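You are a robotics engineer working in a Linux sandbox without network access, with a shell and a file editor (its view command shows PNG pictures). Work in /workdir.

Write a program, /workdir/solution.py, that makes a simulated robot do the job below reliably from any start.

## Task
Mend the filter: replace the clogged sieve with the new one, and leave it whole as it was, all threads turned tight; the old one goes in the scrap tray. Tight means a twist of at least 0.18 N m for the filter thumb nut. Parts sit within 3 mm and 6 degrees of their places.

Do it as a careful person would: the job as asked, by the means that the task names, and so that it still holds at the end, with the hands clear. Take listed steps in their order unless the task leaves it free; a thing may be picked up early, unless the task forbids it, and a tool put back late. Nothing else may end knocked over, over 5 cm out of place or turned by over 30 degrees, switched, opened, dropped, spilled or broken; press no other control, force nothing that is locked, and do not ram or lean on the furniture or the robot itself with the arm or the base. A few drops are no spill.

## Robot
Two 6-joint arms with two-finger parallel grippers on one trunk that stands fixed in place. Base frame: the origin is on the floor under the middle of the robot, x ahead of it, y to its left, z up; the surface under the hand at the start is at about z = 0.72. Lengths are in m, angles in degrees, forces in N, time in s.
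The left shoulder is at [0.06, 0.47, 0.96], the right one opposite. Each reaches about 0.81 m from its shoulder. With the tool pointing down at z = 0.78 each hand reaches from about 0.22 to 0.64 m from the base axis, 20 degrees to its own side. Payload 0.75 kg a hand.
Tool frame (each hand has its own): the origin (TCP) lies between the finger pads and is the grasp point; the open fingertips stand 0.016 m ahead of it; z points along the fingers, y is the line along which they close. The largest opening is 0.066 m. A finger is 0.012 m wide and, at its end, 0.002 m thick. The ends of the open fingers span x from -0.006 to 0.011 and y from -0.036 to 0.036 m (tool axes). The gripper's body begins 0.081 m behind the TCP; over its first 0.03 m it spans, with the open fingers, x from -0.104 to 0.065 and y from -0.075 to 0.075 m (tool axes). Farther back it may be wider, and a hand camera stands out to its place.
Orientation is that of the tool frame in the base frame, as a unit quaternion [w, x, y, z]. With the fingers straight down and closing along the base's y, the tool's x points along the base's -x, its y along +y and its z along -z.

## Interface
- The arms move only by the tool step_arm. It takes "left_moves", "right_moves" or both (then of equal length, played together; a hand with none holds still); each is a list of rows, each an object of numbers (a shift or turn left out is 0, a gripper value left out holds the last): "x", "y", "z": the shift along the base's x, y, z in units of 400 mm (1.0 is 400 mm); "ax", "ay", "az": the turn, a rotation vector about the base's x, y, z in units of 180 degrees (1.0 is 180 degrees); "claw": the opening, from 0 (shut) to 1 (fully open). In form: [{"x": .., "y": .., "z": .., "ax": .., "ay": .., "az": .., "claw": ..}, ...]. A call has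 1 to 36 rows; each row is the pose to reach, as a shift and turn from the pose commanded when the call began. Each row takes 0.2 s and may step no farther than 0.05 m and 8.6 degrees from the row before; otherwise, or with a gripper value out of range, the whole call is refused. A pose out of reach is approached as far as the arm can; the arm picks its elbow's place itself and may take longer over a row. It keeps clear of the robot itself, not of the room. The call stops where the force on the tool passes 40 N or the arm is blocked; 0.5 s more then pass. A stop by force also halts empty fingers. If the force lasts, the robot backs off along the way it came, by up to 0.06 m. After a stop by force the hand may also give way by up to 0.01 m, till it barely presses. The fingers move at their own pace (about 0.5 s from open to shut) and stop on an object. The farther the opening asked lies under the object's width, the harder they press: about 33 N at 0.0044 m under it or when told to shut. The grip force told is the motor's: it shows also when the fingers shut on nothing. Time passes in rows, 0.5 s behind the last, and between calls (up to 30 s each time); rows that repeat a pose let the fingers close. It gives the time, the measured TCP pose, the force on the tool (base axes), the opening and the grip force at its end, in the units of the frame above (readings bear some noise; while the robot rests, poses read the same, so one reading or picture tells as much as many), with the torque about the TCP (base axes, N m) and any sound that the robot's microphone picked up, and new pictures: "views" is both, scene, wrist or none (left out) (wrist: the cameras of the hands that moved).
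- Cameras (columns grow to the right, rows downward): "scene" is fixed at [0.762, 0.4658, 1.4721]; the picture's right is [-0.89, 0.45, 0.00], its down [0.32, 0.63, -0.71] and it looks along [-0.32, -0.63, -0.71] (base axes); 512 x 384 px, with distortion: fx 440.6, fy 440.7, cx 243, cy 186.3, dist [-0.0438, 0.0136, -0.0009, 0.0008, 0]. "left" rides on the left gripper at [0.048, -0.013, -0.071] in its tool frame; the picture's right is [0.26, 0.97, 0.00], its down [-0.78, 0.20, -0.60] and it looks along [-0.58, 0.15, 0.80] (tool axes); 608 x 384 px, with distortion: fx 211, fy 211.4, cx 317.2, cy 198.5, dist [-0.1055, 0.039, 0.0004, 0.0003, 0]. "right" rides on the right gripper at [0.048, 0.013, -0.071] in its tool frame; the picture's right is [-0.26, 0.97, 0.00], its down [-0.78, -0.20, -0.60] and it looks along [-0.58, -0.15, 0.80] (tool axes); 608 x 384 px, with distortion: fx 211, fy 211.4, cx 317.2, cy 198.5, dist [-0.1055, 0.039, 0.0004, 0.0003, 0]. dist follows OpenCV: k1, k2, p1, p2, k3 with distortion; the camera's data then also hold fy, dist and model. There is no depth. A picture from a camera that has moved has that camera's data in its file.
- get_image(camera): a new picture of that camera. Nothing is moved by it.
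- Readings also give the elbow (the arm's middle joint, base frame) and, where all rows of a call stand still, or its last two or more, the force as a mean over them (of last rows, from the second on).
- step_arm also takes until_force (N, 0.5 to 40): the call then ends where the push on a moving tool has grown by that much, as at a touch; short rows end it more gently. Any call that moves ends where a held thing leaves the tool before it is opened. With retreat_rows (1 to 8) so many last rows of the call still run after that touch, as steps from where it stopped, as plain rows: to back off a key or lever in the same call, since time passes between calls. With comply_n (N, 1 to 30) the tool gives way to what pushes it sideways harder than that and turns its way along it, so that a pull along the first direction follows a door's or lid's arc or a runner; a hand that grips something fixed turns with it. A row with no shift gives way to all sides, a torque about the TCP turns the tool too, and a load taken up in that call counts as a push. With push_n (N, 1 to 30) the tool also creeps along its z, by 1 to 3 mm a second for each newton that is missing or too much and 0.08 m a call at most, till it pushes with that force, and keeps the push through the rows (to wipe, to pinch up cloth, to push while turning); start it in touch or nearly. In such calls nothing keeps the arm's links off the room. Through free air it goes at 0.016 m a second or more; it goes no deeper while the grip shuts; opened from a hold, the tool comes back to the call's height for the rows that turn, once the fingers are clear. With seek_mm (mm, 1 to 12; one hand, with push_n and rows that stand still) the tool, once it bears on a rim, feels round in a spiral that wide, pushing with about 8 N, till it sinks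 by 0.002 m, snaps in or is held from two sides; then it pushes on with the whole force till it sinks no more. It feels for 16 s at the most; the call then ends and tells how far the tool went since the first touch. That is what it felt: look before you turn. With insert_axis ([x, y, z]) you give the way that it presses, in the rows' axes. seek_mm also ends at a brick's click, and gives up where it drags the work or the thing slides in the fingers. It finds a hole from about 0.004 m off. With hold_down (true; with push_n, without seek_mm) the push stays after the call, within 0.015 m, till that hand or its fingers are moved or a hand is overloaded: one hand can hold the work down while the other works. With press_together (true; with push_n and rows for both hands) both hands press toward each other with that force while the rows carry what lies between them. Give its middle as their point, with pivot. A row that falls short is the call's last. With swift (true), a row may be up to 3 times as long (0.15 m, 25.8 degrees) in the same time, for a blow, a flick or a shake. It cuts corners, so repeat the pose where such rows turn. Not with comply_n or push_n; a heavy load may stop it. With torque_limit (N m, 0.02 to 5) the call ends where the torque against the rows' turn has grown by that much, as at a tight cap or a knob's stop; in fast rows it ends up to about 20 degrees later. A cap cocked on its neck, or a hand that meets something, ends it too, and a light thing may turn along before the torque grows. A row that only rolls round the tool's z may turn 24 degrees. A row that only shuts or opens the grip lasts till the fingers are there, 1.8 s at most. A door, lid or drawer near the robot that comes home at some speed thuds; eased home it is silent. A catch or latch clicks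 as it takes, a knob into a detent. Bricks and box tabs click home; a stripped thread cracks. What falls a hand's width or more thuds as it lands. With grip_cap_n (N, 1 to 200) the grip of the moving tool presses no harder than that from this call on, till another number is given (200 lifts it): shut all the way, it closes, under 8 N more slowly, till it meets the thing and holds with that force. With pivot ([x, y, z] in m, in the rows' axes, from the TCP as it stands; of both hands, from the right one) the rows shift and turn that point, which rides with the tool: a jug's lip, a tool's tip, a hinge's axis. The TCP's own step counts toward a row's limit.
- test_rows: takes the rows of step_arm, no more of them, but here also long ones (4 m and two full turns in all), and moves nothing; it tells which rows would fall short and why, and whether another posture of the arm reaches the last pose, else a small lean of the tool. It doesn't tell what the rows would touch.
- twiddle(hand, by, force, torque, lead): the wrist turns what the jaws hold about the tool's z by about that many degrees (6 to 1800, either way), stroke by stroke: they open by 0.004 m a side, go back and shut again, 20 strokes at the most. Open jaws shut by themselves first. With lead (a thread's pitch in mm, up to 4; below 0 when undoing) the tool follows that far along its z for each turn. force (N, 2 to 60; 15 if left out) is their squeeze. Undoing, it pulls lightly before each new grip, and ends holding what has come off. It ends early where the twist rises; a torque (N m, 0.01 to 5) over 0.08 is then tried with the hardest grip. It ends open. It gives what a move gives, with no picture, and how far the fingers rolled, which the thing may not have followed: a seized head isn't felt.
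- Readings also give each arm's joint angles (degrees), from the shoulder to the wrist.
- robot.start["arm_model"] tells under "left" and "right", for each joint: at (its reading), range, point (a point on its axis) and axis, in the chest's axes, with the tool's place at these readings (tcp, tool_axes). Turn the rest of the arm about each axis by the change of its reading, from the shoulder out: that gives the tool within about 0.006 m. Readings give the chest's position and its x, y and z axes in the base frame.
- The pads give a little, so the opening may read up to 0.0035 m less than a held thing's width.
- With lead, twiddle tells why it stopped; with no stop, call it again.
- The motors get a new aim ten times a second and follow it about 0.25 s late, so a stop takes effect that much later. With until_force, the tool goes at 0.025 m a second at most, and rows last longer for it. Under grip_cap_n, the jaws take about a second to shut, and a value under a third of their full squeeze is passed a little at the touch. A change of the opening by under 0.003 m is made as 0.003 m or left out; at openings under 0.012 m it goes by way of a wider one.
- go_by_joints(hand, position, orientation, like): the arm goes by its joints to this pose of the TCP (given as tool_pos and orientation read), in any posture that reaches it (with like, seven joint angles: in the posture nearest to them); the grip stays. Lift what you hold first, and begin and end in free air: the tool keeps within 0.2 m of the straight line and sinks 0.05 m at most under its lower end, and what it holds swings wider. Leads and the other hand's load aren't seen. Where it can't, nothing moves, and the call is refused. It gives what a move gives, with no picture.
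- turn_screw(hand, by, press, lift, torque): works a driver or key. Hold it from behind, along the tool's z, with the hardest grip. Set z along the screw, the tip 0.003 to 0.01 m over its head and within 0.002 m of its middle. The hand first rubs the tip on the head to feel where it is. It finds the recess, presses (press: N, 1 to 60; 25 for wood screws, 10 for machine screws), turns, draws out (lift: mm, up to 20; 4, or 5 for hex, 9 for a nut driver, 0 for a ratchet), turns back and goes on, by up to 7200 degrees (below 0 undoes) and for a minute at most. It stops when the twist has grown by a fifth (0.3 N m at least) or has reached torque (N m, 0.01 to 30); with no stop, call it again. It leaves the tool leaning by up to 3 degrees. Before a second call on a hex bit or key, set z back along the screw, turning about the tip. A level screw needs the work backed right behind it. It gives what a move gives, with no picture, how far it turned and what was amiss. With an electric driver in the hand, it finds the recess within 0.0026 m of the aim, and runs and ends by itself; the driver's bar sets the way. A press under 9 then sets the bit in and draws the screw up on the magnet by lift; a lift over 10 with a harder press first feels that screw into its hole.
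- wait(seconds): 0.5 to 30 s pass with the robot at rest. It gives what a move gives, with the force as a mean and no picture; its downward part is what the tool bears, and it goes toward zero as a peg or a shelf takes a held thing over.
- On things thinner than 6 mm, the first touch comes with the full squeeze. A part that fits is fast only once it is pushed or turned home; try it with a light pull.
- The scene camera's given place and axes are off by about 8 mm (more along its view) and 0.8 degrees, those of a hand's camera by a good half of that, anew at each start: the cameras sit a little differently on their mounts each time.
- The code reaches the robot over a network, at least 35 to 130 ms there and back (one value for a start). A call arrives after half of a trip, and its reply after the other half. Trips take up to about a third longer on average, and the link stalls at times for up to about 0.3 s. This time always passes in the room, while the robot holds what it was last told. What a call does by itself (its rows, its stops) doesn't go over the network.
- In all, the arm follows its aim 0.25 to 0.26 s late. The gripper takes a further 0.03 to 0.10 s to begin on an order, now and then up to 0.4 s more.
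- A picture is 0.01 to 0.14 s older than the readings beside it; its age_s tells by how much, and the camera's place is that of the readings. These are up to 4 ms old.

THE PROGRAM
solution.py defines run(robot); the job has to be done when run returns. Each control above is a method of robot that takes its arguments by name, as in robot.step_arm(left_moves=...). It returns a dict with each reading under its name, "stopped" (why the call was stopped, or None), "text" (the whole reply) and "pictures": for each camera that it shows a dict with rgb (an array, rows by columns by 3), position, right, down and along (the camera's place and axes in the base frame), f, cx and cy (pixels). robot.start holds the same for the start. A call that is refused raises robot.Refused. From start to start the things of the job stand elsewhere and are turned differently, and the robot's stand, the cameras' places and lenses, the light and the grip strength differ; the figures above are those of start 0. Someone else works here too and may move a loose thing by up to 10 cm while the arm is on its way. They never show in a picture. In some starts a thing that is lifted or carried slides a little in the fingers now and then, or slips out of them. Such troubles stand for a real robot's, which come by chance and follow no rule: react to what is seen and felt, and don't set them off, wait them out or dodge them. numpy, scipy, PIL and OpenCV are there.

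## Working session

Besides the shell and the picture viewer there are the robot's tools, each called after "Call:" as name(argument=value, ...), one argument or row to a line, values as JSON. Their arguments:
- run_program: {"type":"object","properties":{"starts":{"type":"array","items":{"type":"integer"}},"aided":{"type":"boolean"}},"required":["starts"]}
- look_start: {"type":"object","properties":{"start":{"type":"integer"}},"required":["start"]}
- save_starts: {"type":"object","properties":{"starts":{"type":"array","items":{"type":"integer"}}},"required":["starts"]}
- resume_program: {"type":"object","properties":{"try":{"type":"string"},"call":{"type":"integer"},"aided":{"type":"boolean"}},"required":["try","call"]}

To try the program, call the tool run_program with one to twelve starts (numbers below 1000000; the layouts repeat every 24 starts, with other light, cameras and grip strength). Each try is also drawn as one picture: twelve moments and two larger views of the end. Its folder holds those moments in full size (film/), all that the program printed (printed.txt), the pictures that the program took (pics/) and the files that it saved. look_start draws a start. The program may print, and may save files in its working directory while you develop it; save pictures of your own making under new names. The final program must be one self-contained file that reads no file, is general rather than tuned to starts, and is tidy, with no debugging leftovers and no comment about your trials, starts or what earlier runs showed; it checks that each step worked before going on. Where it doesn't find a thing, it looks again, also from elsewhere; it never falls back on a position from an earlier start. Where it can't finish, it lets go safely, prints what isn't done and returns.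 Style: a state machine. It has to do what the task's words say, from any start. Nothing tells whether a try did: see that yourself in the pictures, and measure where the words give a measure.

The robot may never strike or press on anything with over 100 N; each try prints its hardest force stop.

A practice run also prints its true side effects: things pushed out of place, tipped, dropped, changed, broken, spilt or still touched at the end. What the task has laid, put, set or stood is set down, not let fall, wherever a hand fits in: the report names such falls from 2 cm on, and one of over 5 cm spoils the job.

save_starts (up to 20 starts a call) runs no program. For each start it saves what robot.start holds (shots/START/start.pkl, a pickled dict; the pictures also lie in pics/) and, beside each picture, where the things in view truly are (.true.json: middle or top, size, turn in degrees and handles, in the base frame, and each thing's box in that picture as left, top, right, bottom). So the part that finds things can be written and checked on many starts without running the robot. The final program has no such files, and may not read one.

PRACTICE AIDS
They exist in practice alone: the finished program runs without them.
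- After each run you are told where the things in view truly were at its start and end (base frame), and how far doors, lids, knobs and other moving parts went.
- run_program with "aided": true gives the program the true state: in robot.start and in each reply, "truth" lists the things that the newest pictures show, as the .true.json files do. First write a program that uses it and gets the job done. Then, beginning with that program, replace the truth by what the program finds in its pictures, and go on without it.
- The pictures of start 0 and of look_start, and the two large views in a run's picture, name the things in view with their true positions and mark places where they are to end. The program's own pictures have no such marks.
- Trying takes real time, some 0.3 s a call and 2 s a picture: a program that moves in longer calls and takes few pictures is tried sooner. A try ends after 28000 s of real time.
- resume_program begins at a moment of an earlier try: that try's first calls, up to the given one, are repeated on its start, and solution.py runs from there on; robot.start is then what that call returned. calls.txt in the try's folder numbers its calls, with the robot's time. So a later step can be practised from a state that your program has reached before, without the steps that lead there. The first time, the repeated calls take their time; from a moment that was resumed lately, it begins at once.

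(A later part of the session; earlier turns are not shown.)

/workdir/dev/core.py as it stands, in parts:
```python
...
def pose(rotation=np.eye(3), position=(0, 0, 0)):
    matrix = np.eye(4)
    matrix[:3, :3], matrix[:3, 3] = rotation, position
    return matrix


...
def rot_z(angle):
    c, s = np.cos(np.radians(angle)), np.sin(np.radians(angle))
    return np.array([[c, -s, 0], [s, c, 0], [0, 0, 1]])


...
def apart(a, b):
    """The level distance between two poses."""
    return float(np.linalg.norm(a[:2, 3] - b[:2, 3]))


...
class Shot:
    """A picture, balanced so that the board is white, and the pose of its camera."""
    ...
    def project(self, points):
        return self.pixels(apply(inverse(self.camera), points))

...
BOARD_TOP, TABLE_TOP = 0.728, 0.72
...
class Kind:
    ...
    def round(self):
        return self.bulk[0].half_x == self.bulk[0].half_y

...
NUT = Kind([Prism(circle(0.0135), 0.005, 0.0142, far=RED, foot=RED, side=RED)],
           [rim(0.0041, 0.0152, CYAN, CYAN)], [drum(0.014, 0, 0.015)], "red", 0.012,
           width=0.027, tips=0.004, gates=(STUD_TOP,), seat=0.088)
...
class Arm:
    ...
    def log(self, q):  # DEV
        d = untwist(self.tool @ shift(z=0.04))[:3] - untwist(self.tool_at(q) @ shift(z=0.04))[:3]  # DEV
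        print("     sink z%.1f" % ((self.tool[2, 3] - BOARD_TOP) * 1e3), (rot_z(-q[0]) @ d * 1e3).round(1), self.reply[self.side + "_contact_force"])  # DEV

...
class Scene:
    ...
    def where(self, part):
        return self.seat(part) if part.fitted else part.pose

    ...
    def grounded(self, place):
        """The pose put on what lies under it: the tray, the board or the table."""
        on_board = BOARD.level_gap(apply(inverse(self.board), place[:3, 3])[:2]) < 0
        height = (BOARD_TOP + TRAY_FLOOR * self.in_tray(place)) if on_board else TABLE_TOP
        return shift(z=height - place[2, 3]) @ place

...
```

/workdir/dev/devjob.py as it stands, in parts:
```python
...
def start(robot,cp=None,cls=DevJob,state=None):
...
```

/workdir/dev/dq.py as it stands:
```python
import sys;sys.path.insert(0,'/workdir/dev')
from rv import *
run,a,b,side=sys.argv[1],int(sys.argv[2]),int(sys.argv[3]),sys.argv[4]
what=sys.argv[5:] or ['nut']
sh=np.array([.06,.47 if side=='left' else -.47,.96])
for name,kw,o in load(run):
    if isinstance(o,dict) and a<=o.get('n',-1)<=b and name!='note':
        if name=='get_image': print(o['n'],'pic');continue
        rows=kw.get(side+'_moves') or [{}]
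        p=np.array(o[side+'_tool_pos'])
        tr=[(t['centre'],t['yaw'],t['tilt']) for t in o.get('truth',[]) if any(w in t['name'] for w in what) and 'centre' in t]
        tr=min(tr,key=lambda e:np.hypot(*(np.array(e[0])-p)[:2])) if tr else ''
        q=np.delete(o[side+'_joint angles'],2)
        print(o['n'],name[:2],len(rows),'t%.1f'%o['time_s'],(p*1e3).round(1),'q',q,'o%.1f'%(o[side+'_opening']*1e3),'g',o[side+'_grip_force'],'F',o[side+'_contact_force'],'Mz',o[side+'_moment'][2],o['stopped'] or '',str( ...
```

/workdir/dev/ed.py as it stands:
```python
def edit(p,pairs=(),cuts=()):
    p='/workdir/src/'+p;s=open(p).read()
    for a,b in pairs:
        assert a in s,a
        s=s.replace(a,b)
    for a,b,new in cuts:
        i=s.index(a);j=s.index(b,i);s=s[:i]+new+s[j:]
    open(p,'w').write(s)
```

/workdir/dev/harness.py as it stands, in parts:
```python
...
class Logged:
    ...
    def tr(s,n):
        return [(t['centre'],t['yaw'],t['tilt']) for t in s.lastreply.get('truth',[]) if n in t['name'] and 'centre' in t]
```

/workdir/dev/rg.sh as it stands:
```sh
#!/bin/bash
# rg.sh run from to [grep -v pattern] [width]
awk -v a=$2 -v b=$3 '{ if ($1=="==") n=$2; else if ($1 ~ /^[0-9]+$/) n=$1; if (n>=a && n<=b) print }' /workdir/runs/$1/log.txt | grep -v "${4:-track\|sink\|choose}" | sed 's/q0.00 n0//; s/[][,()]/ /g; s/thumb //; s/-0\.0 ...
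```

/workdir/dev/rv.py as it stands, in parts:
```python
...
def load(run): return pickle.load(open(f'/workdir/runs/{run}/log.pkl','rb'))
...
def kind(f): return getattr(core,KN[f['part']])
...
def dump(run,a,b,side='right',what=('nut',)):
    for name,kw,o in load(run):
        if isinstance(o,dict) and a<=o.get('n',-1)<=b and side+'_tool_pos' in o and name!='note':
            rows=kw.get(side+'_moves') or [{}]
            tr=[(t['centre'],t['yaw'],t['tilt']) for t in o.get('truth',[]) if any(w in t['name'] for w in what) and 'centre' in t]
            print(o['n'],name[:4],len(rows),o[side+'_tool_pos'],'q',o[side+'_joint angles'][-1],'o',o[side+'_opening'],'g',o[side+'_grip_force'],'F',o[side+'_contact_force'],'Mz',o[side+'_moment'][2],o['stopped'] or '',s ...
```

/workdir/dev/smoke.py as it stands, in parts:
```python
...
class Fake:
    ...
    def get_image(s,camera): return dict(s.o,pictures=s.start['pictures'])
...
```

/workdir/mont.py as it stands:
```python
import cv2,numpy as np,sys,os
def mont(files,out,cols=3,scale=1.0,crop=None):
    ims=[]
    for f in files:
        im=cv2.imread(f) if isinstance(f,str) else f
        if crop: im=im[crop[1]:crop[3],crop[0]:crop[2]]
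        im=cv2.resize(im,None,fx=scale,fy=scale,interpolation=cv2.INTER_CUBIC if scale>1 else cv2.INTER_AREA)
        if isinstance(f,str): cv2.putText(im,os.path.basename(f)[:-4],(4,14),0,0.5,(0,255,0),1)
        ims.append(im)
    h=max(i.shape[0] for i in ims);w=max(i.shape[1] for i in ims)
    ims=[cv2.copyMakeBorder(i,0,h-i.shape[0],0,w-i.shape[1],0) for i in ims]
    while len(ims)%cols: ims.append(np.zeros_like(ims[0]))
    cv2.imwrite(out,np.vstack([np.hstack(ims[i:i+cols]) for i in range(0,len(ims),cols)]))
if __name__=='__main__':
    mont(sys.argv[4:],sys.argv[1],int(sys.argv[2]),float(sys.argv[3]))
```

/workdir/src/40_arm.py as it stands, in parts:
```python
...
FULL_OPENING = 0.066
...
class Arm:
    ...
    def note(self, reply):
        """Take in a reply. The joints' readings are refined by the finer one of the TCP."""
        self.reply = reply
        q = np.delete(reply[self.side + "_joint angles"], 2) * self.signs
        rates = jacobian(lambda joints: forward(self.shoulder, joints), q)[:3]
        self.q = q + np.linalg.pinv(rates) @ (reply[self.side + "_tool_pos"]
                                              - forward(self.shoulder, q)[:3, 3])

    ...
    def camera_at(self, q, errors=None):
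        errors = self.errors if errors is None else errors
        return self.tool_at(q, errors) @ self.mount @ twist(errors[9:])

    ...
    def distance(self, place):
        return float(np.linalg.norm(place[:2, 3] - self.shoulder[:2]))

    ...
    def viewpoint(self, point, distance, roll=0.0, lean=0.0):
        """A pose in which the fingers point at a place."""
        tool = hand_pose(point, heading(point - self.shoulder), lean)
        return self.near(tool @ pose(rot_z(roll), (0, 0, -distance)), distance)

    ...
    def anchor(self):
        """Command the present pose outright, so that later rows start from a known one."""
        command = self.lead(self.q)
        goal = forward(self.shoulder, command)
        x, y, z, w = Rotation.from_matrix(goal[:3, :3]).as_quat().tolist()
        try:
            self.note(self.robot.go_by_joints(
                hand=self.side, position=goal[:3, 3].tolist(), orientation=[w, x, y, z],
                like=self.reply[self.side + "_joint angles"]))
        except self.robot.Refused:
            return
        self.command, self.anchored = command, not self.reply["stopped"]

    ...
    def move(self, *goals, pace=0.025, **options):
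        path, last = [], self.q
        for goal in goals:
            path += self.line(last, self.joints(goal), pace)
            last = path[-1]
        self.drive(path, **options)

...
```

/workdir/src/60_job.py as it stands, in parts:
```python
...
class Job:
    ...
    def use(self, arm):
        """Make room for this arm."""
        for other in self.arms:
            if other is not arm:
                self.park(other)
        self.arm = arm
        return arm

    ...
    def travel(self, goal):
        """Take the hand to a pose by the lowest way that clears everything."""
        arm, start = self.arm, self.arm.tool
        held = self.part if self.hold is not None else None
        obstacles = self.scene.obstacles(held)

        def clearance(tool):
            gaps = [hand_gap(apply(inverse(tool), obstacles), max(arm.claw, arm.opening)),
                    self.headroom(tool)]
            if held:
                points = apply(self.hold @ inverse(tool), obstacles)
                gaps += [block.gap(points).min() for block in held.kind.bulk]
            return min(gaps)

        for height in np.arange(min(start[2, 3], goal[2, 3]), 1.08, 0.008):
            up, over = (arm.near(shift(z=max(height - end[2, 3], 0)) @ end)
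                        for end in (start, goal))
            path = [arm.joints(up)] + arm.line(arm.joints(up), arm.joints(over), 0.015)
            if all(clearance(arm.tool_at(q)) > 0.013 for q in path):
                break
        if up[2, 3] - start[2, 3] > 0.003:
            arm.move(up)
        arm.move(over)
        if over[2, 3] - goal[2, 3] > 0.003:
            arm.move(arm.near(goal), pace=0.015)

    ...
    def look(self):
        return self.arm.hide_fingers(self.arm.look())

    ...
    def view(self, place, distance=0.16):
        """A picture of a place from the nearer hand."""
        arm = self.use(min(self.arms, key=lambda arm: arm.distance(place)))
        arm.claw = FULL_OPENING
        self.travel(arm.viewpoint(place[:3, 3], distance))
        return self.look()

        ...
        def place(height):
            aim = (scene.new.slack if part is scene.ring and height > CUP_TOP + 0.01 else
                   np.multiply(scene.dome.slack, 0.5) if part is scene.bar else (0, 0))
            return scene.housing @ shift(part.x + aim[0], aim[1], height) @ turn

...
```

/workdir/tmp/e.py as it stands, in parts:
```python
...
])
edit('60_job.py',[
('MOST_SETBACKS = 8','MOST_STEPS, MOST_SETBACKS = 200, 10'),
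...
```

View /workdir/tmp/a.png

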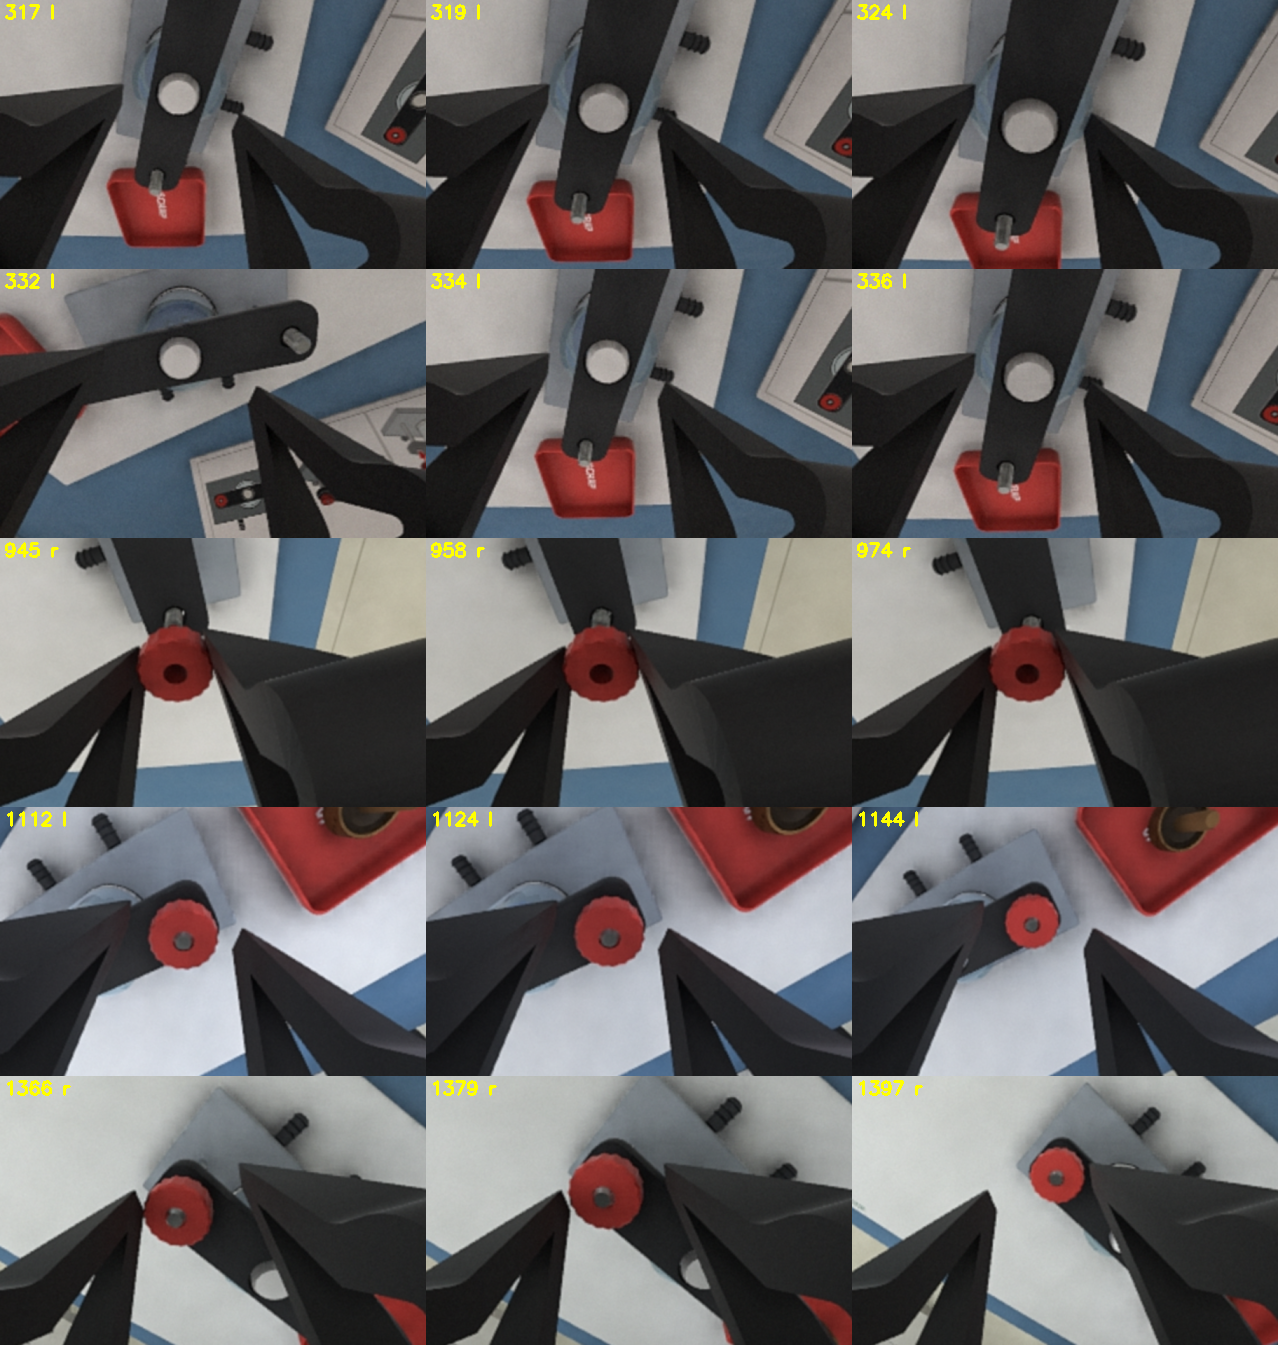

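```bash
cd /workdir; dev/rg.sh 047_start27 322 365 'sink\|choose\|track' 130; python dev/dq.py 047_start27 334 339 left bar housing | cut -c1-230; grep -h "pull" runs/04[79]_*/log.txt | awk '{print $4}' | sort -n | awk '{a[NR]=$1} END {print NR, a[1],a[int(NR*.05)],a[int(NR*.5)],a[NR]}'
```

```text
 324 l recognise nut q0.93 n66 0.4 0.5 0.5 | 0 0 0.1 o45.1 F -0.2 -0.6 -4.9 Mz 0.12 0.369 -0.012 0.735 -178.0 0 
== 324 t0 take clamp bar +0.00 10s 
 327 l examine clamp bar q0.92 n117 -0.4 0 0.7 | -0.1 0 0.0 o50.0 F 13.0 -10.3 -0.8 Mz 0.05 0.486 0.141 0.81 -102.0 0 
 329 l examine clamp bar q0.91 n113 0 0 0.9 | -0.1 0.1 0 o50.0 F 1.9 -1.9 2.8 Mz 0.09 0.486 0.141 0.81 -102.0 0 
 335 l examine clamp bar q0.92 n112 0.2 0 0.6 | -0.1 0.1 0 o50.0 F -8.2 6.2 1.0 Mz -0.04 0.486 0.141 0.81 -102.0 0 
 337 l pull 7.7 o31.3 F 4.7 -3.3 -5.4 Mz -0.05 0.487 0.141 0.818 -102.0 0 
STOPPED 338 stopped in row 4 left hand : the held thing left the tool; the commanded pose is now the measured one
Setback: stopped in row 4 left hand : the held thing left the tool; the commanded pose is now the measured one
== 338 t462 recover clamp bar +0.00 11s 
RECOVER clamp bar 0 0.4895 0.1436 0.8615 
LOST 0.486 0.141 0.81 -102.0 0 
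== 342 t467 search clamp bar +0.00 11s 
 344 l examine clamp bar q0.83 n99 1.3 -1.4 -1.5 | 0.1 -0.3 0.2 o65.9 F 3.4 -2.1 2.8 Mz -0.1 0.486 0.141 0.81 -102.0 0 
== 344 t0 take clamp bar +0.00 11s 
 346 l examine clamp bar q0.85 n115 -1.2 -0.1 1.2 | -0.2 0.2 0.1 o50.0 F -11.2 7.4 0.2 Mz 0.07 0.486 0.141 0.81 -102.0 0 
 350 l examine clamp bar q0.89 n110 -0.5 -0.2 1.5 | -0.2 0.2 0 o50.0 F 2.2 -2.5 -3.8 Mz -0.06 0.486 0.141 0.81 -102.0 0 
 353 l examine clamp bar q0.91 n109 0.2 -0.3 1.9 | -0.3 0.2 0 o50.0 F 7.4 -5.6 -0.6 Mz -0.04 0.486 0.141 0.81 -102.0 0 
 355 l pull 6.4 o31.3 F 0.8 -0.7 -5.5 Mz -0.02 0.487 0.141 0.817 -102.0 0 
 357 l hold q0.87 n87 0.1 0 2.2 | -0.1 0.1 -0.2 o31.3 F 1.4 0 -4.5 Mz -0.04 0.486 0.141 0.848 -102.0 0 
== 357 t0 set_down clamp bar +0.00 12s 
 361 l hold q0.95 n87 0.1 0 0.1 | 0 0.1 0 o31.3 F -0.5 -0.3 2.3 Mz -0.03 0.352 0.125 0.823 -83.0 0 
 363 l hold q0.94 n88 0.1 0.1 0.1 | 0 0.0 -0.1 o31.3 F 0.9 0 2.1 Mz -0.06 0.352 0.122 0.769 -83.0 0 
 363 l recognise nut q0.68 n66 1.6 -0.4 0 | 0 0 -0.1 o31.3 F 0.9 0 2.1 Mz -0.06 0.352 0.122 0.769 -83.0 0 
334 st 1 t458.0 [486.2 141.  823.7] q [ 37.3  45.9  64.1   1.   70.1 -65. ] o50.0 g 0.2 F [-8.2, 6.2, 1.0] Mz -0.04  ([0.486,0.141,0.81],-102.0,0) 
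335 pic
336 st 3 t459.5 [486.  140.8 823.7] q [ 37.3  45.9  64.    1.1  70.3 -65. ] o31.3 g 30.7 F [-10.0, 7.6, 2.3] Mz -0.02  ([0.486,0.141,0.81],-102.0,0) 
337 st 3 t460.6 [486.7 140.9 831.4] q [ 37.3  45.5  63.4   1.   71.4 -65. ] o31.3 g 31.3 F [4.7, -3.3, -5.4] Mz -0.05  ([0.487,0.141,0.818],-102.0,0) 
338 st 4 t462.5 [486.5 140.5 862. ] q [ 37.3  43.4  61.1   1.1  75.7 -65. ] o0.0 g 24.6 F [2.8, -1.8, 0.6] Mz -0.03 stopped in row 4 (left hand): the held thing left the tool; the commanded pose is now the measured one ([0.486,0.1
339 go 1 t463.2 [486.7 140.4 862. ] q [ 37.3  43.4  61.1   1.1  75.7 -65. ] o0.0 g 24.7 F [6.8, -4.6, 0.4] Mz -0.02  ([0.486,0.141,0.81],-102.0,0) 
209 -0.0 4.1 7.5 16.4
```

```bash
cd /workdir; cat > /tmp/e1.py <<'E'
import sys;sys.path.insert(0,'dev')
from ed import edit
edit('60_job.py',[
('''            arm.move(up)
        arm.move(over)
''','''            arm.move(up)
        arm.anchor()
        arm.move(over)
'''),
])
edit('40_arm.py',[
('''        """Command the present pose outright, so that later rows start from a known one."""
''','''        """Command the present pose outright: rows are steps from the pose commanded last, and
        over many calls their sum drifts."""
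'''),
])
E
python /tmp/e1.py; ./build.sh; cat > dev/slip.py <<'E'
"""makes the held part fall in the middle of a trip"""
from devjob import *
import random
class Slipper:
    """wraps Logged: when armed, the next long call opens the fingers at a share of its rows and is cut short"""
    def __init__(s,r): s.r=r;s.share=None
    def __getattr__(s,n): return getattr(s.r,n)
    def step_arm(s,**kw):
        key=[k for k in kw if k.endswith('_moves')][0];rows=kw[key]
        if s.share is None or len(rows)<s.least or rows[0]['claw']>0: return s.r.step_arm(**kw)
        k=max(1,int(s.share*len(rows)));s.share=None;side=key[:-6];w=s.r.lastreply.get(side+'_opening') or s.width
        rows=[dict(r,claw=min(1,(s.width+.008)/.066) if i>=k else 0) for i,r in enumerate(rows[:k+2])];rows+=[rows[-1]]*3+[dict(rows[-1],claw=0)]*4
        print('INJECT row',k,'of',len(kw[key]))
        return dict(s.r.step_arm(**{key:rows[:36]}),stopped='injected slip')
class DropJob(DevJob):
    def arm_slip(s,share,least=4):
        if not isinstance(s.arm.robot,Slipper):
            for a in s.arms: a.robot=Slipper(s.robot)
        r=s.arm.robot;r.share=share;r.least=least;r.width=s.part.kind.width
    def checkpoint(s,state):
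        rs=[a.robot for a in s.arms]
        for a in s.arms: a.robot=s.robot
        super().checkpoint(state)
        for a,r in zip(s.arms,rs): a.robot=r
class Collect(DropJob):
    def set_down(s):
        s.arm_slip(random.uniform(.05,.85));return super().set_down()
    def scrap(s):
        s.arm_slip(random.uniform(.05,.85));return super().scrap()
    def fit(s):
        s.arm_slip(random.uniform(.05,.85));return super().fit()
    def search(s):
        p=s.part;sc=s.scene;s.robot.get_image(camera='scene');known=[o.pose if o.pose is not None else sc.where(o) for o in sc.nuts if o is not p]
        for _ in range(2):
            c=s.robot.tr(p.name)
            if p.kind is NUT: c=[e for e in c if all(np.hypot(*(np.array(e[0][:2])-k[:2,3]))>.015 for k in known)]
            if c: break
            s.view(sc.grounded(p.trace),.17)
        print('DROPPED',p.name,c,'from',p.trace[:3,3].round(3))
        if not c: return None
        xy=c[0][0];place=pose(rot_z(c[0][1]),(xy[0],xy[1],BOARD_TOP));p.pose=place
        arm=s.use(min(s.arms,key=lambda a:a.distance(place)));arm.claw=FULL_OPENING
        for d,roll in ((.14,0),(.11,80),(.11,-80),(.09,0)):
            s.travel(arm.viewpoint(place[:3,3],d,roll));s.look()
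            s.robot.note('drop',dict(n=s.robot.n,part=p.name,camera=arm.camera_at(arm.q),tool=arm.tool,opening=arm.opening,side=arm.side,housing=sc.housing,board=sc.board,trace=p.trace,
                parts=[(o.name,o.state,o.x,o.pose) for o in sc.parts],truth=[t for t in s.robot.lastreply.get('truth',[])]))
        s.setbacks=0
        if p is sc.new: return None
        if p is sc.old: s.part=sc.new;return s.take
        return s.choose
E
cat > solution.py <<'E'
import sys;sys.path.insert(0,'/workdir/dev')
from slip import *
def run(robot): start(robot,cls=Collect)
E
python -c "
import sys;sys.path.insert(0,'dev');import slip"
```

```text
(no output)
```

Call:
run_program(
  starts=[0,3,4,7,9],
  aided=true,
)

```text
start 0: the program ran to its end; ended at 724 s after 550 calls; force stops 1, the hardest at 40 N; side effects: sf sieve old was dropped, not set down; picture: runs/050_start0/film.png
truly, at the start (base frame, m): filter housing middle [0.492, -0.121, 0.78], turned -122.0 degrees; new sieve middle [0.633, 0.131, 0.755], turned -134.0 degrees; baffle ring middle [0.483, -0.115, 0.775], turned -122.0 degrees; filter dome middle [0.483, -0.115, 0.782], turned -122.0 degrees; clamp bar middle [0.483, -0.115, 0.81], turned -122.0 degrees; filter thumb nut middle [0.515, -0.064, 0.823], turned -122.0 degrees; filter thumb nut middle [0.451, -0.166, 0.823], turned -122.0 degrees; scrap tray top [0.33, -0.209, 0.732], turned -134.0 degrees; filter service board middle [0.465, -0.041, 0.724], turned -134.0 degrees; scrap tray middle [0.33, -0.209, 0.74], turned -134.0 degrees; sliding glass door middle [0.542, -0.712, 1.112], slid to 1.15 (shut 0.0, open 1.15)
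truly, at the end (base frame, m): filter housing middle [0.492, -0.12, 0.78], turned -122.0 degrees; new sieve middle [0.632, 0.133, 0.755], turned -134.0 degrees; baffle ring middle [0.322, -0.067, 0.736], turned -128.0 degrees; filter dome middle [0.186, 0.13, 0.074], turned 44.0 degrees; clamp bar middle [0.422, -0.056, 0.734], turned -122.0 degrees; filter thumb nut middle [0.436, -0.219, 0.735], turned 81.0 degrees; filter thumb nut middle [0.465, -0.602, 0.727], turned 112.0 degrees; clogged sieve middle [0.417, -0.102, 0.765], turned -73.0 degrees; scrap tray top [0.33, -0.209, 0.732], turned -134.0 degrees; sliding glass door middle [0.542, -0.712, 1.112], slid to 1.15 (shut 0.0, open 1.15); scrap tray middle [0.33, -0.209, 0.74], turned -134.0 degrees; caddy leaflet middle [0.243, -0.78, 0.853], turned -135.0 degrees
truly, parts that move: sliding glass door slides from 0 (shut) to 1150 (open) mm: 1150 at the start, 1150 to 1150 on the way, 1150 at the end
LOST [([0.632, 0.133, 0.755], -134.0, 0)]
DROPPED new sieve [([0.632, 0.133, 0.755], -134.0, 0)] from [0.616 0.137 0.804]
Not done: the clogged sieve isn't in the tray; the new sieve isn't in place; the baffle ring isn't i
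== 530 t697 search new sieve +0.00 [26s]

start 3: the program ran to its end; ended at 741 s after 550 calls; force stops 0; side effects: sf dome is still touched; sf sieve old was dropped, not set down; picture: runs/050_start3/film.png
truly, at the start (base frame, m): filter housing middle [0.508, 0.137, 0.78], turned -99.0 degrees; new sieve middle [0.408, 0.401, 0.755], turned -83.0 degrees; baffle ring middle [0.497, 0.139, 0.775], turned -99.0 degrees; filter dome middle [0.497, 0.139, 0.782], turned -99.0 degrees; clamp bar middle [0.497, 0.139, 0.81], turned -99.0 degrees; filter thumb nut middle [0.506, 0.198, 0.823], turned -99.0 degrees; filter thumb nut middle [0.487, 0.08, 0.823], turned -99.0 degrees; scrap tray top [0.485, -0.048, 0.732], turned -83.0 degrees; filter service board middle [0.438, 0.162, 0.724], turned -83.0 degrees; scrap tray middle [0.485, -0.048, 0.74], turned -83.0 degrees
truly, at the end (base frame, m): filter housing middle [0.503, 0.137, 0.78], turned -100.0 degrees; new sieve middle [0.41, 0.403, 0.755], turned -84.0 degrees; baffle ring middle [0.466, 0.183, 0.752], turned 150.0 degrees; filter dome middle [0.205, 0.25, 0.748], turned 31.0 degrees; clamp bar middle [0.411, 0.133, 0.734], turned -96.0 degrees; filter thumb nut middle [0.575, 0.296, 0.735], turned 5.0 degrees; filter thumb nut middle [0.43, 0.032, 0.735], turned 0.0 degrees; clogged sieve middle [0.458, 0.034, 0.76], turned -23.0 degrees; scrap tray top [0.485, -0.05, 0.732], turned -83.0 degrees
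LOST [([0.41, 0.403, 0.755], -84.0, 0)]
DROPPED new sieve [([0.41, 0.403, 0.755], -84.0, 0)] from [0.412 0.405 0.856]
Not done: the clogged sieve isn't in the tray; the new sieve isn't in place; the baffle ring isn't i
== 533 t719 search new sieve +0.00 [23s]

start 4: the program ran to its end; ended at 856 s after 777 calls; force stops 11, the hardest at 40 N; side effects: none; picture: runs/050_start4/film.png
truly, at the start (base frame, m): filter housing middle [0.436, -0.124, 0.78], turned -128.0 degrees; new sieve middle [0.629, 0.086, 0.755], turned -134.0 degrees; baffle ring middle [0.428, -0.117, 0.775], turned -128.0 degrees; filter dome middle [0.428, -0.117, 0.782], turned -128.0 degrees; clamp bar middle [0.428, -0.117, 0.81], turned -128.0 degrees; filter thumb nut middle [0.464, -0.069, 0.823], turned -128.0 degrees; filter thumb nut middle [0.391, -0.164, 0.823], turned -128.0 degrees; scrap tray top [0.33, -0.257, 0.732], turned -134.0 degrees; filter service board middle [0.464, -0.087, 0.724], turned -134.0 degrees; scrap tray middle [0.33, -0.257, 0.74], turned -134.0 degrees; sliding glass door middle [0.542, -0.783, 1.112], slid to 1.15 (shut 0.0, open 1.15); filter leaflet middle [0.762, -0.231, 0.853], turned -139.0 degrees
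truly, at the end (base frame, m): filter housing middle [0.436, -0.119, 0.78], turned -125.0 degrees; new sieve middle [0.632, 0.089, 0.755], turned -134.0 degrees; baffle ring middle [0.428, -0.112, 0.775], turned -109.0 degrees; filter dome middle [0.55, -0.157, 0.757], turned -132.0 degrees; clamp bar middle [0.332, -0.123, 0.734], turned -132.0 degrees; filter thumb nut middle [0.38, -0.019, 0.741], turned 162.0 degrees; filter thumb nut middle [0.357, -0.046, 0.735], turned 108.0 degrees; clogged sieve middle [0.427, -0.113, 0.771], turned -124.0 degrees; scrap tray top [0.333, -0.254, 0.732], turned -134.0 degrees; scrap tray middle [0.333, -0.254, 0.74], turned -134.0 degrees; sliding glass door middle [0.542, -0.783, 1.112], slid to 1.15 (shut 0.0, open 1.15)
truly, parts that move: sliding glass door slides from 0 (shut) to 1150 (open) mm: 1150 at the start, 1150 to 1150 on the way, 1150 at the end
Setback: stopped in row 1 (right hand): the force on the tool passed its limit at 40 N (the readings
Setback: stopped in row 1 (right hand): the force on the tool passed its limit at 40 N (the readings
Not done: the clogged sieve isn't in the tray; the new sieve isn't in place; the baffle ring isn't i
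== 757 t837 take clogged sieve +0.00 [30s]

start 7: the program ran to its end; ended at 712 s after 571 calls; force stops 0; side effects: sf sieve old was dropped, not set down; picture: runs/050_start7/film.png
truly, at the start (base frame, m): filter housing middle [0.551, 0.116, 0.78], turned -103.0 degrees; new sieve middle [0.467, 0.393, 0.755], turned -90.0 degrees; baffle ring middle [0.54, 0.119, 0.775], turned -103.0 degrees; filter dome middle [0.54, 0.119, 0.782], turned -103.0 degrees; clamp bar middle [0.54, 0.119, 0.81], turned -103.0 degrees; filter thumb nut middle [0.554, 0.177, 0.823], turned -103.0 degrees; filter thumb nut middle [0.527, 0.06, 0.823], turned -103.0 degrees; scrap tray top [0.488, -0.062, 0.732], turned -90.0 degrees; scrap tray middle [0.488, -0.062, 0.74], turned -90.0 degrees; filter service board middle [0.468, 0.153, 0.724], turned -90.0 degrees; filter leaflet middle [0.76, 0.115, 0.853], turned -90.0 degrees
truly, at the end (base frame, m): filter housing middle [0.545, 0.117, 0.78], turned -105.0 degrees; new sieve middle [0.468, 0.392, 0.755], turned -89.0 degrees; baffle ring middle [0.447, 0.123, 0.744], turned 4.0 degrees; filter dome middle [0.649, 0.206, 0.755], turned -116.0 degrees; clamp bar middle [0.423, 0.12, 0.734], turned -92.0 degrees; filter thumb nut middle [0.483, 0.285, 0.735], turned -90.0 degrees; filter thumb nut middle [0.531, 0.015, 0.738], turned -28.0 degrees; clogged sieve middle [0.536, 0.101, 0.8], turned -106.0 degrees; scrap tray top [0.489, -0.063, 0.732], turned -90.0 degrees
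LOST [([0.468, 0.392, 0.755], -89.0, 0)]
DROPPED new sieve [([0.468, 0.392, 0.755], -89.0, 0)] from [0.461 0.402 0.811]
Not done: the clogged sieve isn't in the tray; the new sieve isn't in place; the baffle ring isn't i
== 554 t692 search new sieve +0.00 [23s]

start 9: the program ran to its end; ended at 734 s after 569 calls; force stops 0; side effects: sf sieve old was dropped, not set down; picture: runs/050_start9/film.png
truly, at the start (base frame, m): filter housing middle [0.439, -0.045, 0.78], turned -139.0 degrees; new sieve middle [0.648, 0.139, 0.755], turned -139.0 degrees; baffle ring middle [0.432, -0.037, 0.775], turned -139.0 degrees; filter dome middle [0.432, -0.037, 0.782], turned -139.0 degrees; clamp bar middle [0.432, -0.037, 0.81], turned -139.0 degrees; filter thumb nut middle [0.477, 0.002, 0.823], turned -139.0 degrees; filter thumb nut middle [0.387, -0.076, 0.823], turned -139.0 degrees; scrap tray top [0.316, -0.172, 0.732], turned -139.0 degrees; filter service board middle [0.466, -0.017, 0.724], turned -139.0 degrees; scrap tray middle [0.316, -0.172, 0.74], turned -139.0 degrees; filter leaflet middle [0.725, -0.193, 0.853], turned -135.0 degrees
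truly, at the end (base frame, m): filter housing middle [0.439, -0.046, 0.78], turned -139.0 degrees; new sieve middle [0.642, 0.139, 0.755], turned -139.0 degrees; baffle ring middle [0.337, -0.047, 0.748], turned -31.0 degrees; filter dome middle [0.231, 0.044, 0.748], turned -130.0 degrees; clamp bar middle [0.462, -0.09, 0.749], turned -139.0 degrees; filter thumb nut middle [0.621, -0.043, 0.735], turned -37.0 degrees; filter thumb nut middle [0.337, -0.008, 0.735], turned -95.0 degrees; clogged sieve middle [0.319, -0.159, 0.759], turned -131.0 degrees; scrap tray top [0.316, -0.172, 0.732], turned -139.0 degrees; sliding glass door middle [0.542, -0.712, 1.112], slid to 1.15 (shut 0.0, open 1.15); caddy leaflet middle [0.243, -0.78, 0.853], turned -135.0 degrees; scrap tray middle [0.316, -0.172, 0.74], turned -139.0 degrees
truly, parts that move: sliding glass door slides from 0 (shut) to 1150 (open) mm: 1150 at the start, 1150 to 1150 on the way, 1150 at the end
LOST [([0.642, 0.139, 0.755], -139.0, 0)]
DROPPED new sieve [([0.642, 0.139, 0.755], -139.0, 0)] from [0.648 0.133 0.806]
Not done: the new sieve isn't in place; the baffle ring isn't in place; the filter dome isn't in pla
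== 549 t708 search new sieve +0.00 [24s]
```

```bash
cd /workdir; cp dev/solution_048.py solution.py; grep -h "^DROPPED\|^INJECT" runs/050_*/log.txt | sed 's/[][(),]//g; s/DROPPED //; s/INJECT row //' | paste - - | cut -c1-120; grep "^==" runs/050_start4/log.txt | tail -12 | cut -c1-50 | paste - -;  dev/rg.sh 050_start4 440 520 'sink\|choose\|track' 130 | head -24
```

```text
1 of 12	thumb nut 0.465 -0.602 0.727 112.0 180 from  0.434 -0.188  0.849
8 of 10	thumb nut 0.436 -0.219 0.735 81.0 180 from  0.403 -0.27   0.849
4 of 6	clamp bar 0.422 -0.056 0.734 -122.0 0 from  0.372 -0.014  0.85 
1 of 7	filter dome 0.186 0.13 0.074 44.0 90 from  0.477 -0.041  0.854
5 of 9	baffle ring 0.322 -0.067 0.736 -128.0 180 from  0.314 -0.087  0.821
2 of 8	clogged sieve 0.417 -0.102 0.765 -73.0 41 from  0.401 -0.158  0.848
1 of 5	new sieve 0.632 0.133 0.755 -134.0 0 from 0.616 0.137 0.804
4 of 22	thumb nut 0.575 0.296 0.735 5.0 180 from 0.504 0.255 0.849
7 of 24	thumb nut 0.429 0.046 0.735 -29.0 0 from 0.444 0.053 0.852
3 of 6	clamp bar 0.411 0.133 0.734 -96.0 0 from 0.377 0.128 0.852
4 of 8	filter dome 0.206 0.25 0.748 31.0 90 from 0.419 0.247 0.847
1 of 7	baffle ring 0.466 0.183 0.752 150.0 180 from 0.487 0.216 0.847
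4 of 8	clogged sieve 0.458 0.034 0.76 -23.0 35 from  0.49  -0.002  0.851
3 of 5	new sieve 0.41 0.403 0.755 -84.0 0 from 0.412 0.405 0.856
11 of 22	thumb nut 0.356 -0.049 0.735 101.0 0 from  0.313 -0.169  0.851
3 of 22	thumb nut 0.378 -0.021 0.741 162.0 90 from  0.414 -0.088  0.85 
4 of 7	clamp bar 0.33 -0.125 0.734 -132.0 0 from  0.288 -0.138  0.851
3 of 5	filter dome 0.548 -0.159 0.757 -132.0 90 from  0.545 -0.156  0.822
1 of 6	baffle ring 0.424 -0.116 0.775 -109.0 0 from  0.444 -0.178  0.821
15 of 21	thumb nut 0.483 0.285 0.735 -90.0 0 from 0.468 0.306 0.848
2 of 36	thumb nut 0.533 0.015 0.739 -28.0 26 from 0.5   0.065 0.849
2 of 7	clamp bar 0.423 0.12 0.734 -92.0 0 from 0.451 0.127 0.849
6 of 8	filter dome 0.649 0.206 0.755 -116.0 132 from 0.556 0.321 0.853
1 of 10	baffle ring 0.447 0.123 0.744 4.0 29 from 0.492 0.17  0.82 
1 of 8	clogged sieve 0.536 0.101 0.8 -106.0 0 from 0.515 0.059 0.85 
1 of 5	new sieve 0.468 0.392 0.755 -89.0 0 from 0.461 0.402 0.811
5 of 24	thumb nut 0.337 -0.008 0.735 -95.0 0 from  0.371 -0.052  0.851
3 of 18	thumb nut 0.621 -0.043 0.735 -37.0 0 from  0.463 -0.068  0.848
2 of 5	clamp bar 0.462 -0.09 0.749 -139.0 4 from  0.478 -0.126  0.845
1 of 9	filter dome 0.231 0.044 0.748 -130.0 89 from  0.364 -0.062  0.851
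2 of 6	baffle ring 0.337 -0.047 0.748 -31.0 146 from  0.333 -0.043  0.844
7 of 9	clogged sieve 0.319 -0.159 0.759 -131.0 0 from  0.316 -0.176  0.849
1 of 5	new sieve 0.642 0.139 0.755 -139.0 0 from 0.648 0.133 0.806
== 676 t770 choose clogged sieve +0.00 [28s]	== 676 t770 take clogged sieve +0.00 [28s]
== 690 t781 recover clogged sieve +0.00 [28s]	== 693 t785 choose clogged sieve +0.00 [28s]
== 693 t785 take clogged sieve +0.00 [28s]	== 715 t802 choose clogged sieve +0.00 [29s]
== 715 t802 take clogged sieve +0.00 [29s]	== 741 t823 choose clogged sieve +0.00 [30s]
== 741 t823 take clogged sieve +0.00 [30s]	== 754 t833 recover clogged sieve +0.00 [30s]
== 757 t837 choose clogged sieve +0.00 [30s]	== 757 t837 take clogged sieve +0.00 [30s]
== 451 t0 take clogged sieve +0.00 21s 
 455 r examine clogged sieve q0.78 n23 -0.1 0.1 0 | 0 0 0 o30.4 F 9.3 7.7 -2.6 Mz 0.12 0.424 -0.117 0.771 -126.0 0 
 457 r examine clogged sieve q0.77 n23 0.1 -0.1 0.1 | 0 0 0 o30.4 F 0.7 0.9 2.9 Mz 0.03 0.424 -0.117 0.771 -126.0 0 
 469 r examine clogged sieve q0.67 n23 0.2 -0.4 0.1 | -0.1 0 0.0 o30.0 F -9.9 -8.8 27.5 Mz -0.3 0.424 -0.116 0.771 -126.0 0 
STRAYED False
== 472 t602 take clogged sieve +0.00 22s 
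 475 r examine clogged sieve q0.82 n23 0.3 0 0.1 | 0 0 0.0 o30.4 F -0.9 0.2 1.8 Mz 0 0.425 -0.116 0.771 -125.0 0 
 478 r examine clogged sieve q0.76 n23 0 0.1 0.1 | 0 0 0 o30.4 F 5.0 5.2 -3.8 Mz -0.06 0.425 -0.116 0.771 -125.0 0 
STOPPED 486 stopped in row 1 right hand : the force on the tool passed its limit at 40 N the readings are from after the stop ; th
Setback: stopped in row 1 right hand : the force on the tool passed its limit at 40 N the readings are from after the stop ; the c
== 486 t613 recover clogged sieve +0.00 23s 
RECOVER clogged sieve 0.0304 0.4266 -0.1137 0.7996 
== 489 t616 take clogged sieve +0.00 23s 
 494 r examine clogged sieve q0.81 n23 -0.1 0.1 0 | 0 0 0 o30.4 F 6.4 6.9 -2.6 Mz 0.07 0.425 -0.116 0.771 -125.0 0 
 499 r examine clogged sieve q0.79 n23 0.2 -0.1 0.1 | 0 0.0 0 o30.4 F 7.1 7.7 -5.7 Mz -0.04 0.425 -0.116 0.771 -125.0 0 
 511 r examine clogged sieve q0.68 n23 0 -0.1 0.1 | 0 0 0 o30.4 F -13.3 -13.0 27.4 Mz -0.04 0.425 -0.115 0.771 -125.0 0 
STRAYED False
== 514 t636 take clogged sieve +0.00 23s 
 519 r examine clogged sieve q0.82 n23 -0.5 0.8 0 | 0.1 0 0 o29.6 F -2.0 -1.7 -3.8 Mz 0.1 0.425 -0.115 0.771 -124.0 0 
```

```bash
cd /workdir; cat dev/rv.py | head -30; cat > dev/dropset.py <<'E'
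import sys,glob;sys.path.insert(0,'/workdir/dev')
from core import *
import pickle
out=[]
for f in sorted(glob.glob('/workdir/runs/050_*/log.pkl')):
    L=pickle.load(open(f,'rb'));pics={o['n']:o for n,kw,o in L if n=='get_image'};N=[o for n,kw,o in L if n=='note' and kw=='drop']
    for i in range(0,len(N),4):
        g=N[i:i+4]
        for d in g: d['pic']=pics[d['n']]['pictures'][d['side']]
        out.append((f.split('/')[-2][4:],g))
pickle.dump(out,open('/workdir/tmp/drops.pkl','wb'))
ims=[]
for k,(run,g) in enumerate(out):
    d=g[0];im=cv2.imdecode(d['pic']['rgb'][1],1);s=Shot(dict(d['pic'],rgb=im));s.camera=d['camera']
    p=[o for o in d['parts'] if o[0]==d['part'] and o[3] is not None];p=min(p,key=lambda o:apart(o[3],d['tool']))[3]
    u,v=s.project(p[:3,3]+(0,0,.012)).astype(int);im=cv2.copyMakeBorder(im,99,99,99,99,0);u=np.clip(u,0,607)+99;v=np.clip(v,0,383)+99
    c=cv2.resize(im[v-60:v+60,u-60:u+60,::-1],(180,180),interpolation=cv2.INTER_CUBIC);cv2.putText(c,str(k),(2,14),0,.5,(0,255,0),2);ims.append(c)
while len(ims)%7: ims.append(ims[0]*0)
cv2.imwrite('/workdir/tmp/a.png',np.vstack([np.hstack(ims[i:i+7]) for i in range(0,len(ims),7)]))
E
python dev/dropset.py
```

```text
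import sys,pickle;sys.path.insert(0,'/workdir/dev');sys.path.insert(0,'/workdir')
from core import *
import core
from mont import mont
np.set_printoptions(precision=2,suppress=True,linewidth=170)
def load(run): return pickle.load(open(f'/workdir/runs/{run}/log.pkl','rb'))
def pic(p):
    p=dict(p)
    if isinstance(p['rgb'],tuple): p['rgb']=cv2.imdecode(p['rgb'][1],cv2.IMREAD_COLOR)
    return p
def fits(run,keep=lambda f:True):
    out=[];p=None;truth=None
    for name,kw,o in load(run):
        if name=='get_image': p=o['pictures'][kw['camera']];truth=o.get('truth')
        if name=='note' and kw=='fit' and keep(o): out.append(dict(o,pic=p,truth=truth))
    return out
def shot(f,masked=True):
    s=Shot(pic(f['pic']));s.camera=f['camera']
    if masked:
        for side in(-1,1): s.hide(apply(f['tool'],np.concatenate([finger_corners(side,f['opening'],b) for b in(0,.03,.06)])),4)
    return s
KN={'scrap tray':'TRAY','clogged sieve':'OLD_SIEVE','new sieve':'NEW_SIEVE','baffle ring':'RING','filter dome':'DOME','clamp bar':'BAR','thumb nut':'NUT'}
def kind(f): return getattr(core,KN[f['part']])
def model(f): return f['model'] if f['model'] is not None else kind(f).model+kind(f).holes
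def bgr(f): return np.ascontiguousarray(pic(f['pic'])['rgb'][...,::-1])
def crop(f,mod=None,place=None,half=80,scale=3,dots=True,at=(0,0,.02),label=None):
    s=shot(f);mod=model(f) if mod is None else mod;place=f['pose'] if place is None else place
    im=cv2.resize(bgr(f),None,fx=scale,fy=scale,interpolation=cv2.INTER_CUBIC)
    if dots:
        for a in visible_edges(s,mod,place)[1]: cv2.circle(im,(int((a[0]+.5)*scale),int((a[1]+.5)*scale)),1,(0,255,0),-1)
```

View /workdir/tmp/a.png

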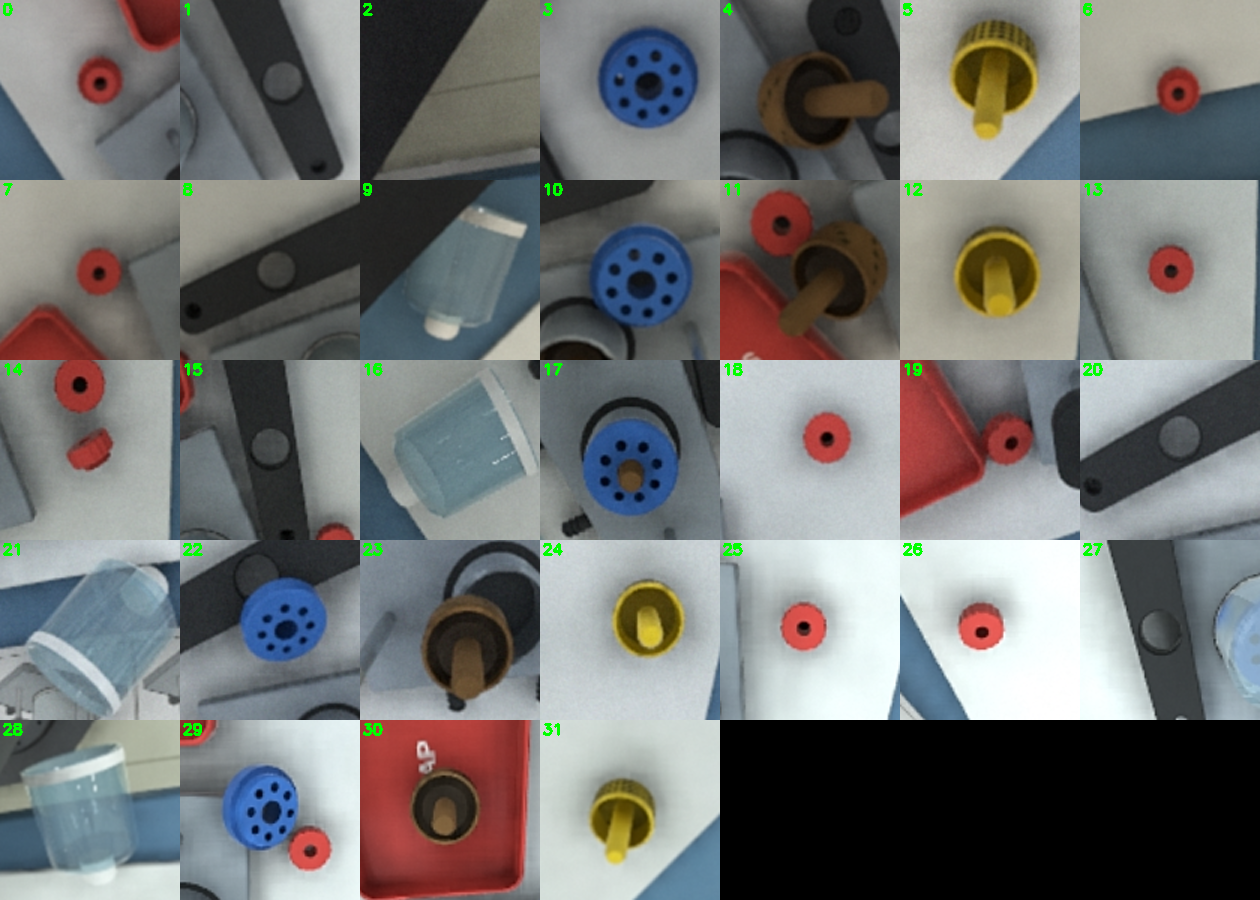

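```bash
cd /workdir; ls; wc -l src/*; cmp solution.py dev/solution_048.py; cat strip.sh; cat build.sh
```

```text
__pycache__
build.sh
dev
mont.py
pics
runs
shots
solution.py
src
start0
strip.sh
tmp
  131 src/10_geometry.py
  356 src/20_vision.py
  185 src/30_parts.py
  303 src/40_arm.py
  269 src/50_scene.py
  769 src/60_job.py
 2013 total
#!/bin/bash
cd /workdir; cat src/*.py | grep -v '# DEV$' | python -c "
import sys,re
print(re.sub(r'\n\n\n(    \S)',r'\n\n\1',sys.stdin.read()),end='')" > ${1:-solution.py}
#!/bin/bash
cd /workdir; cat src/*.py > dev/core.py
```

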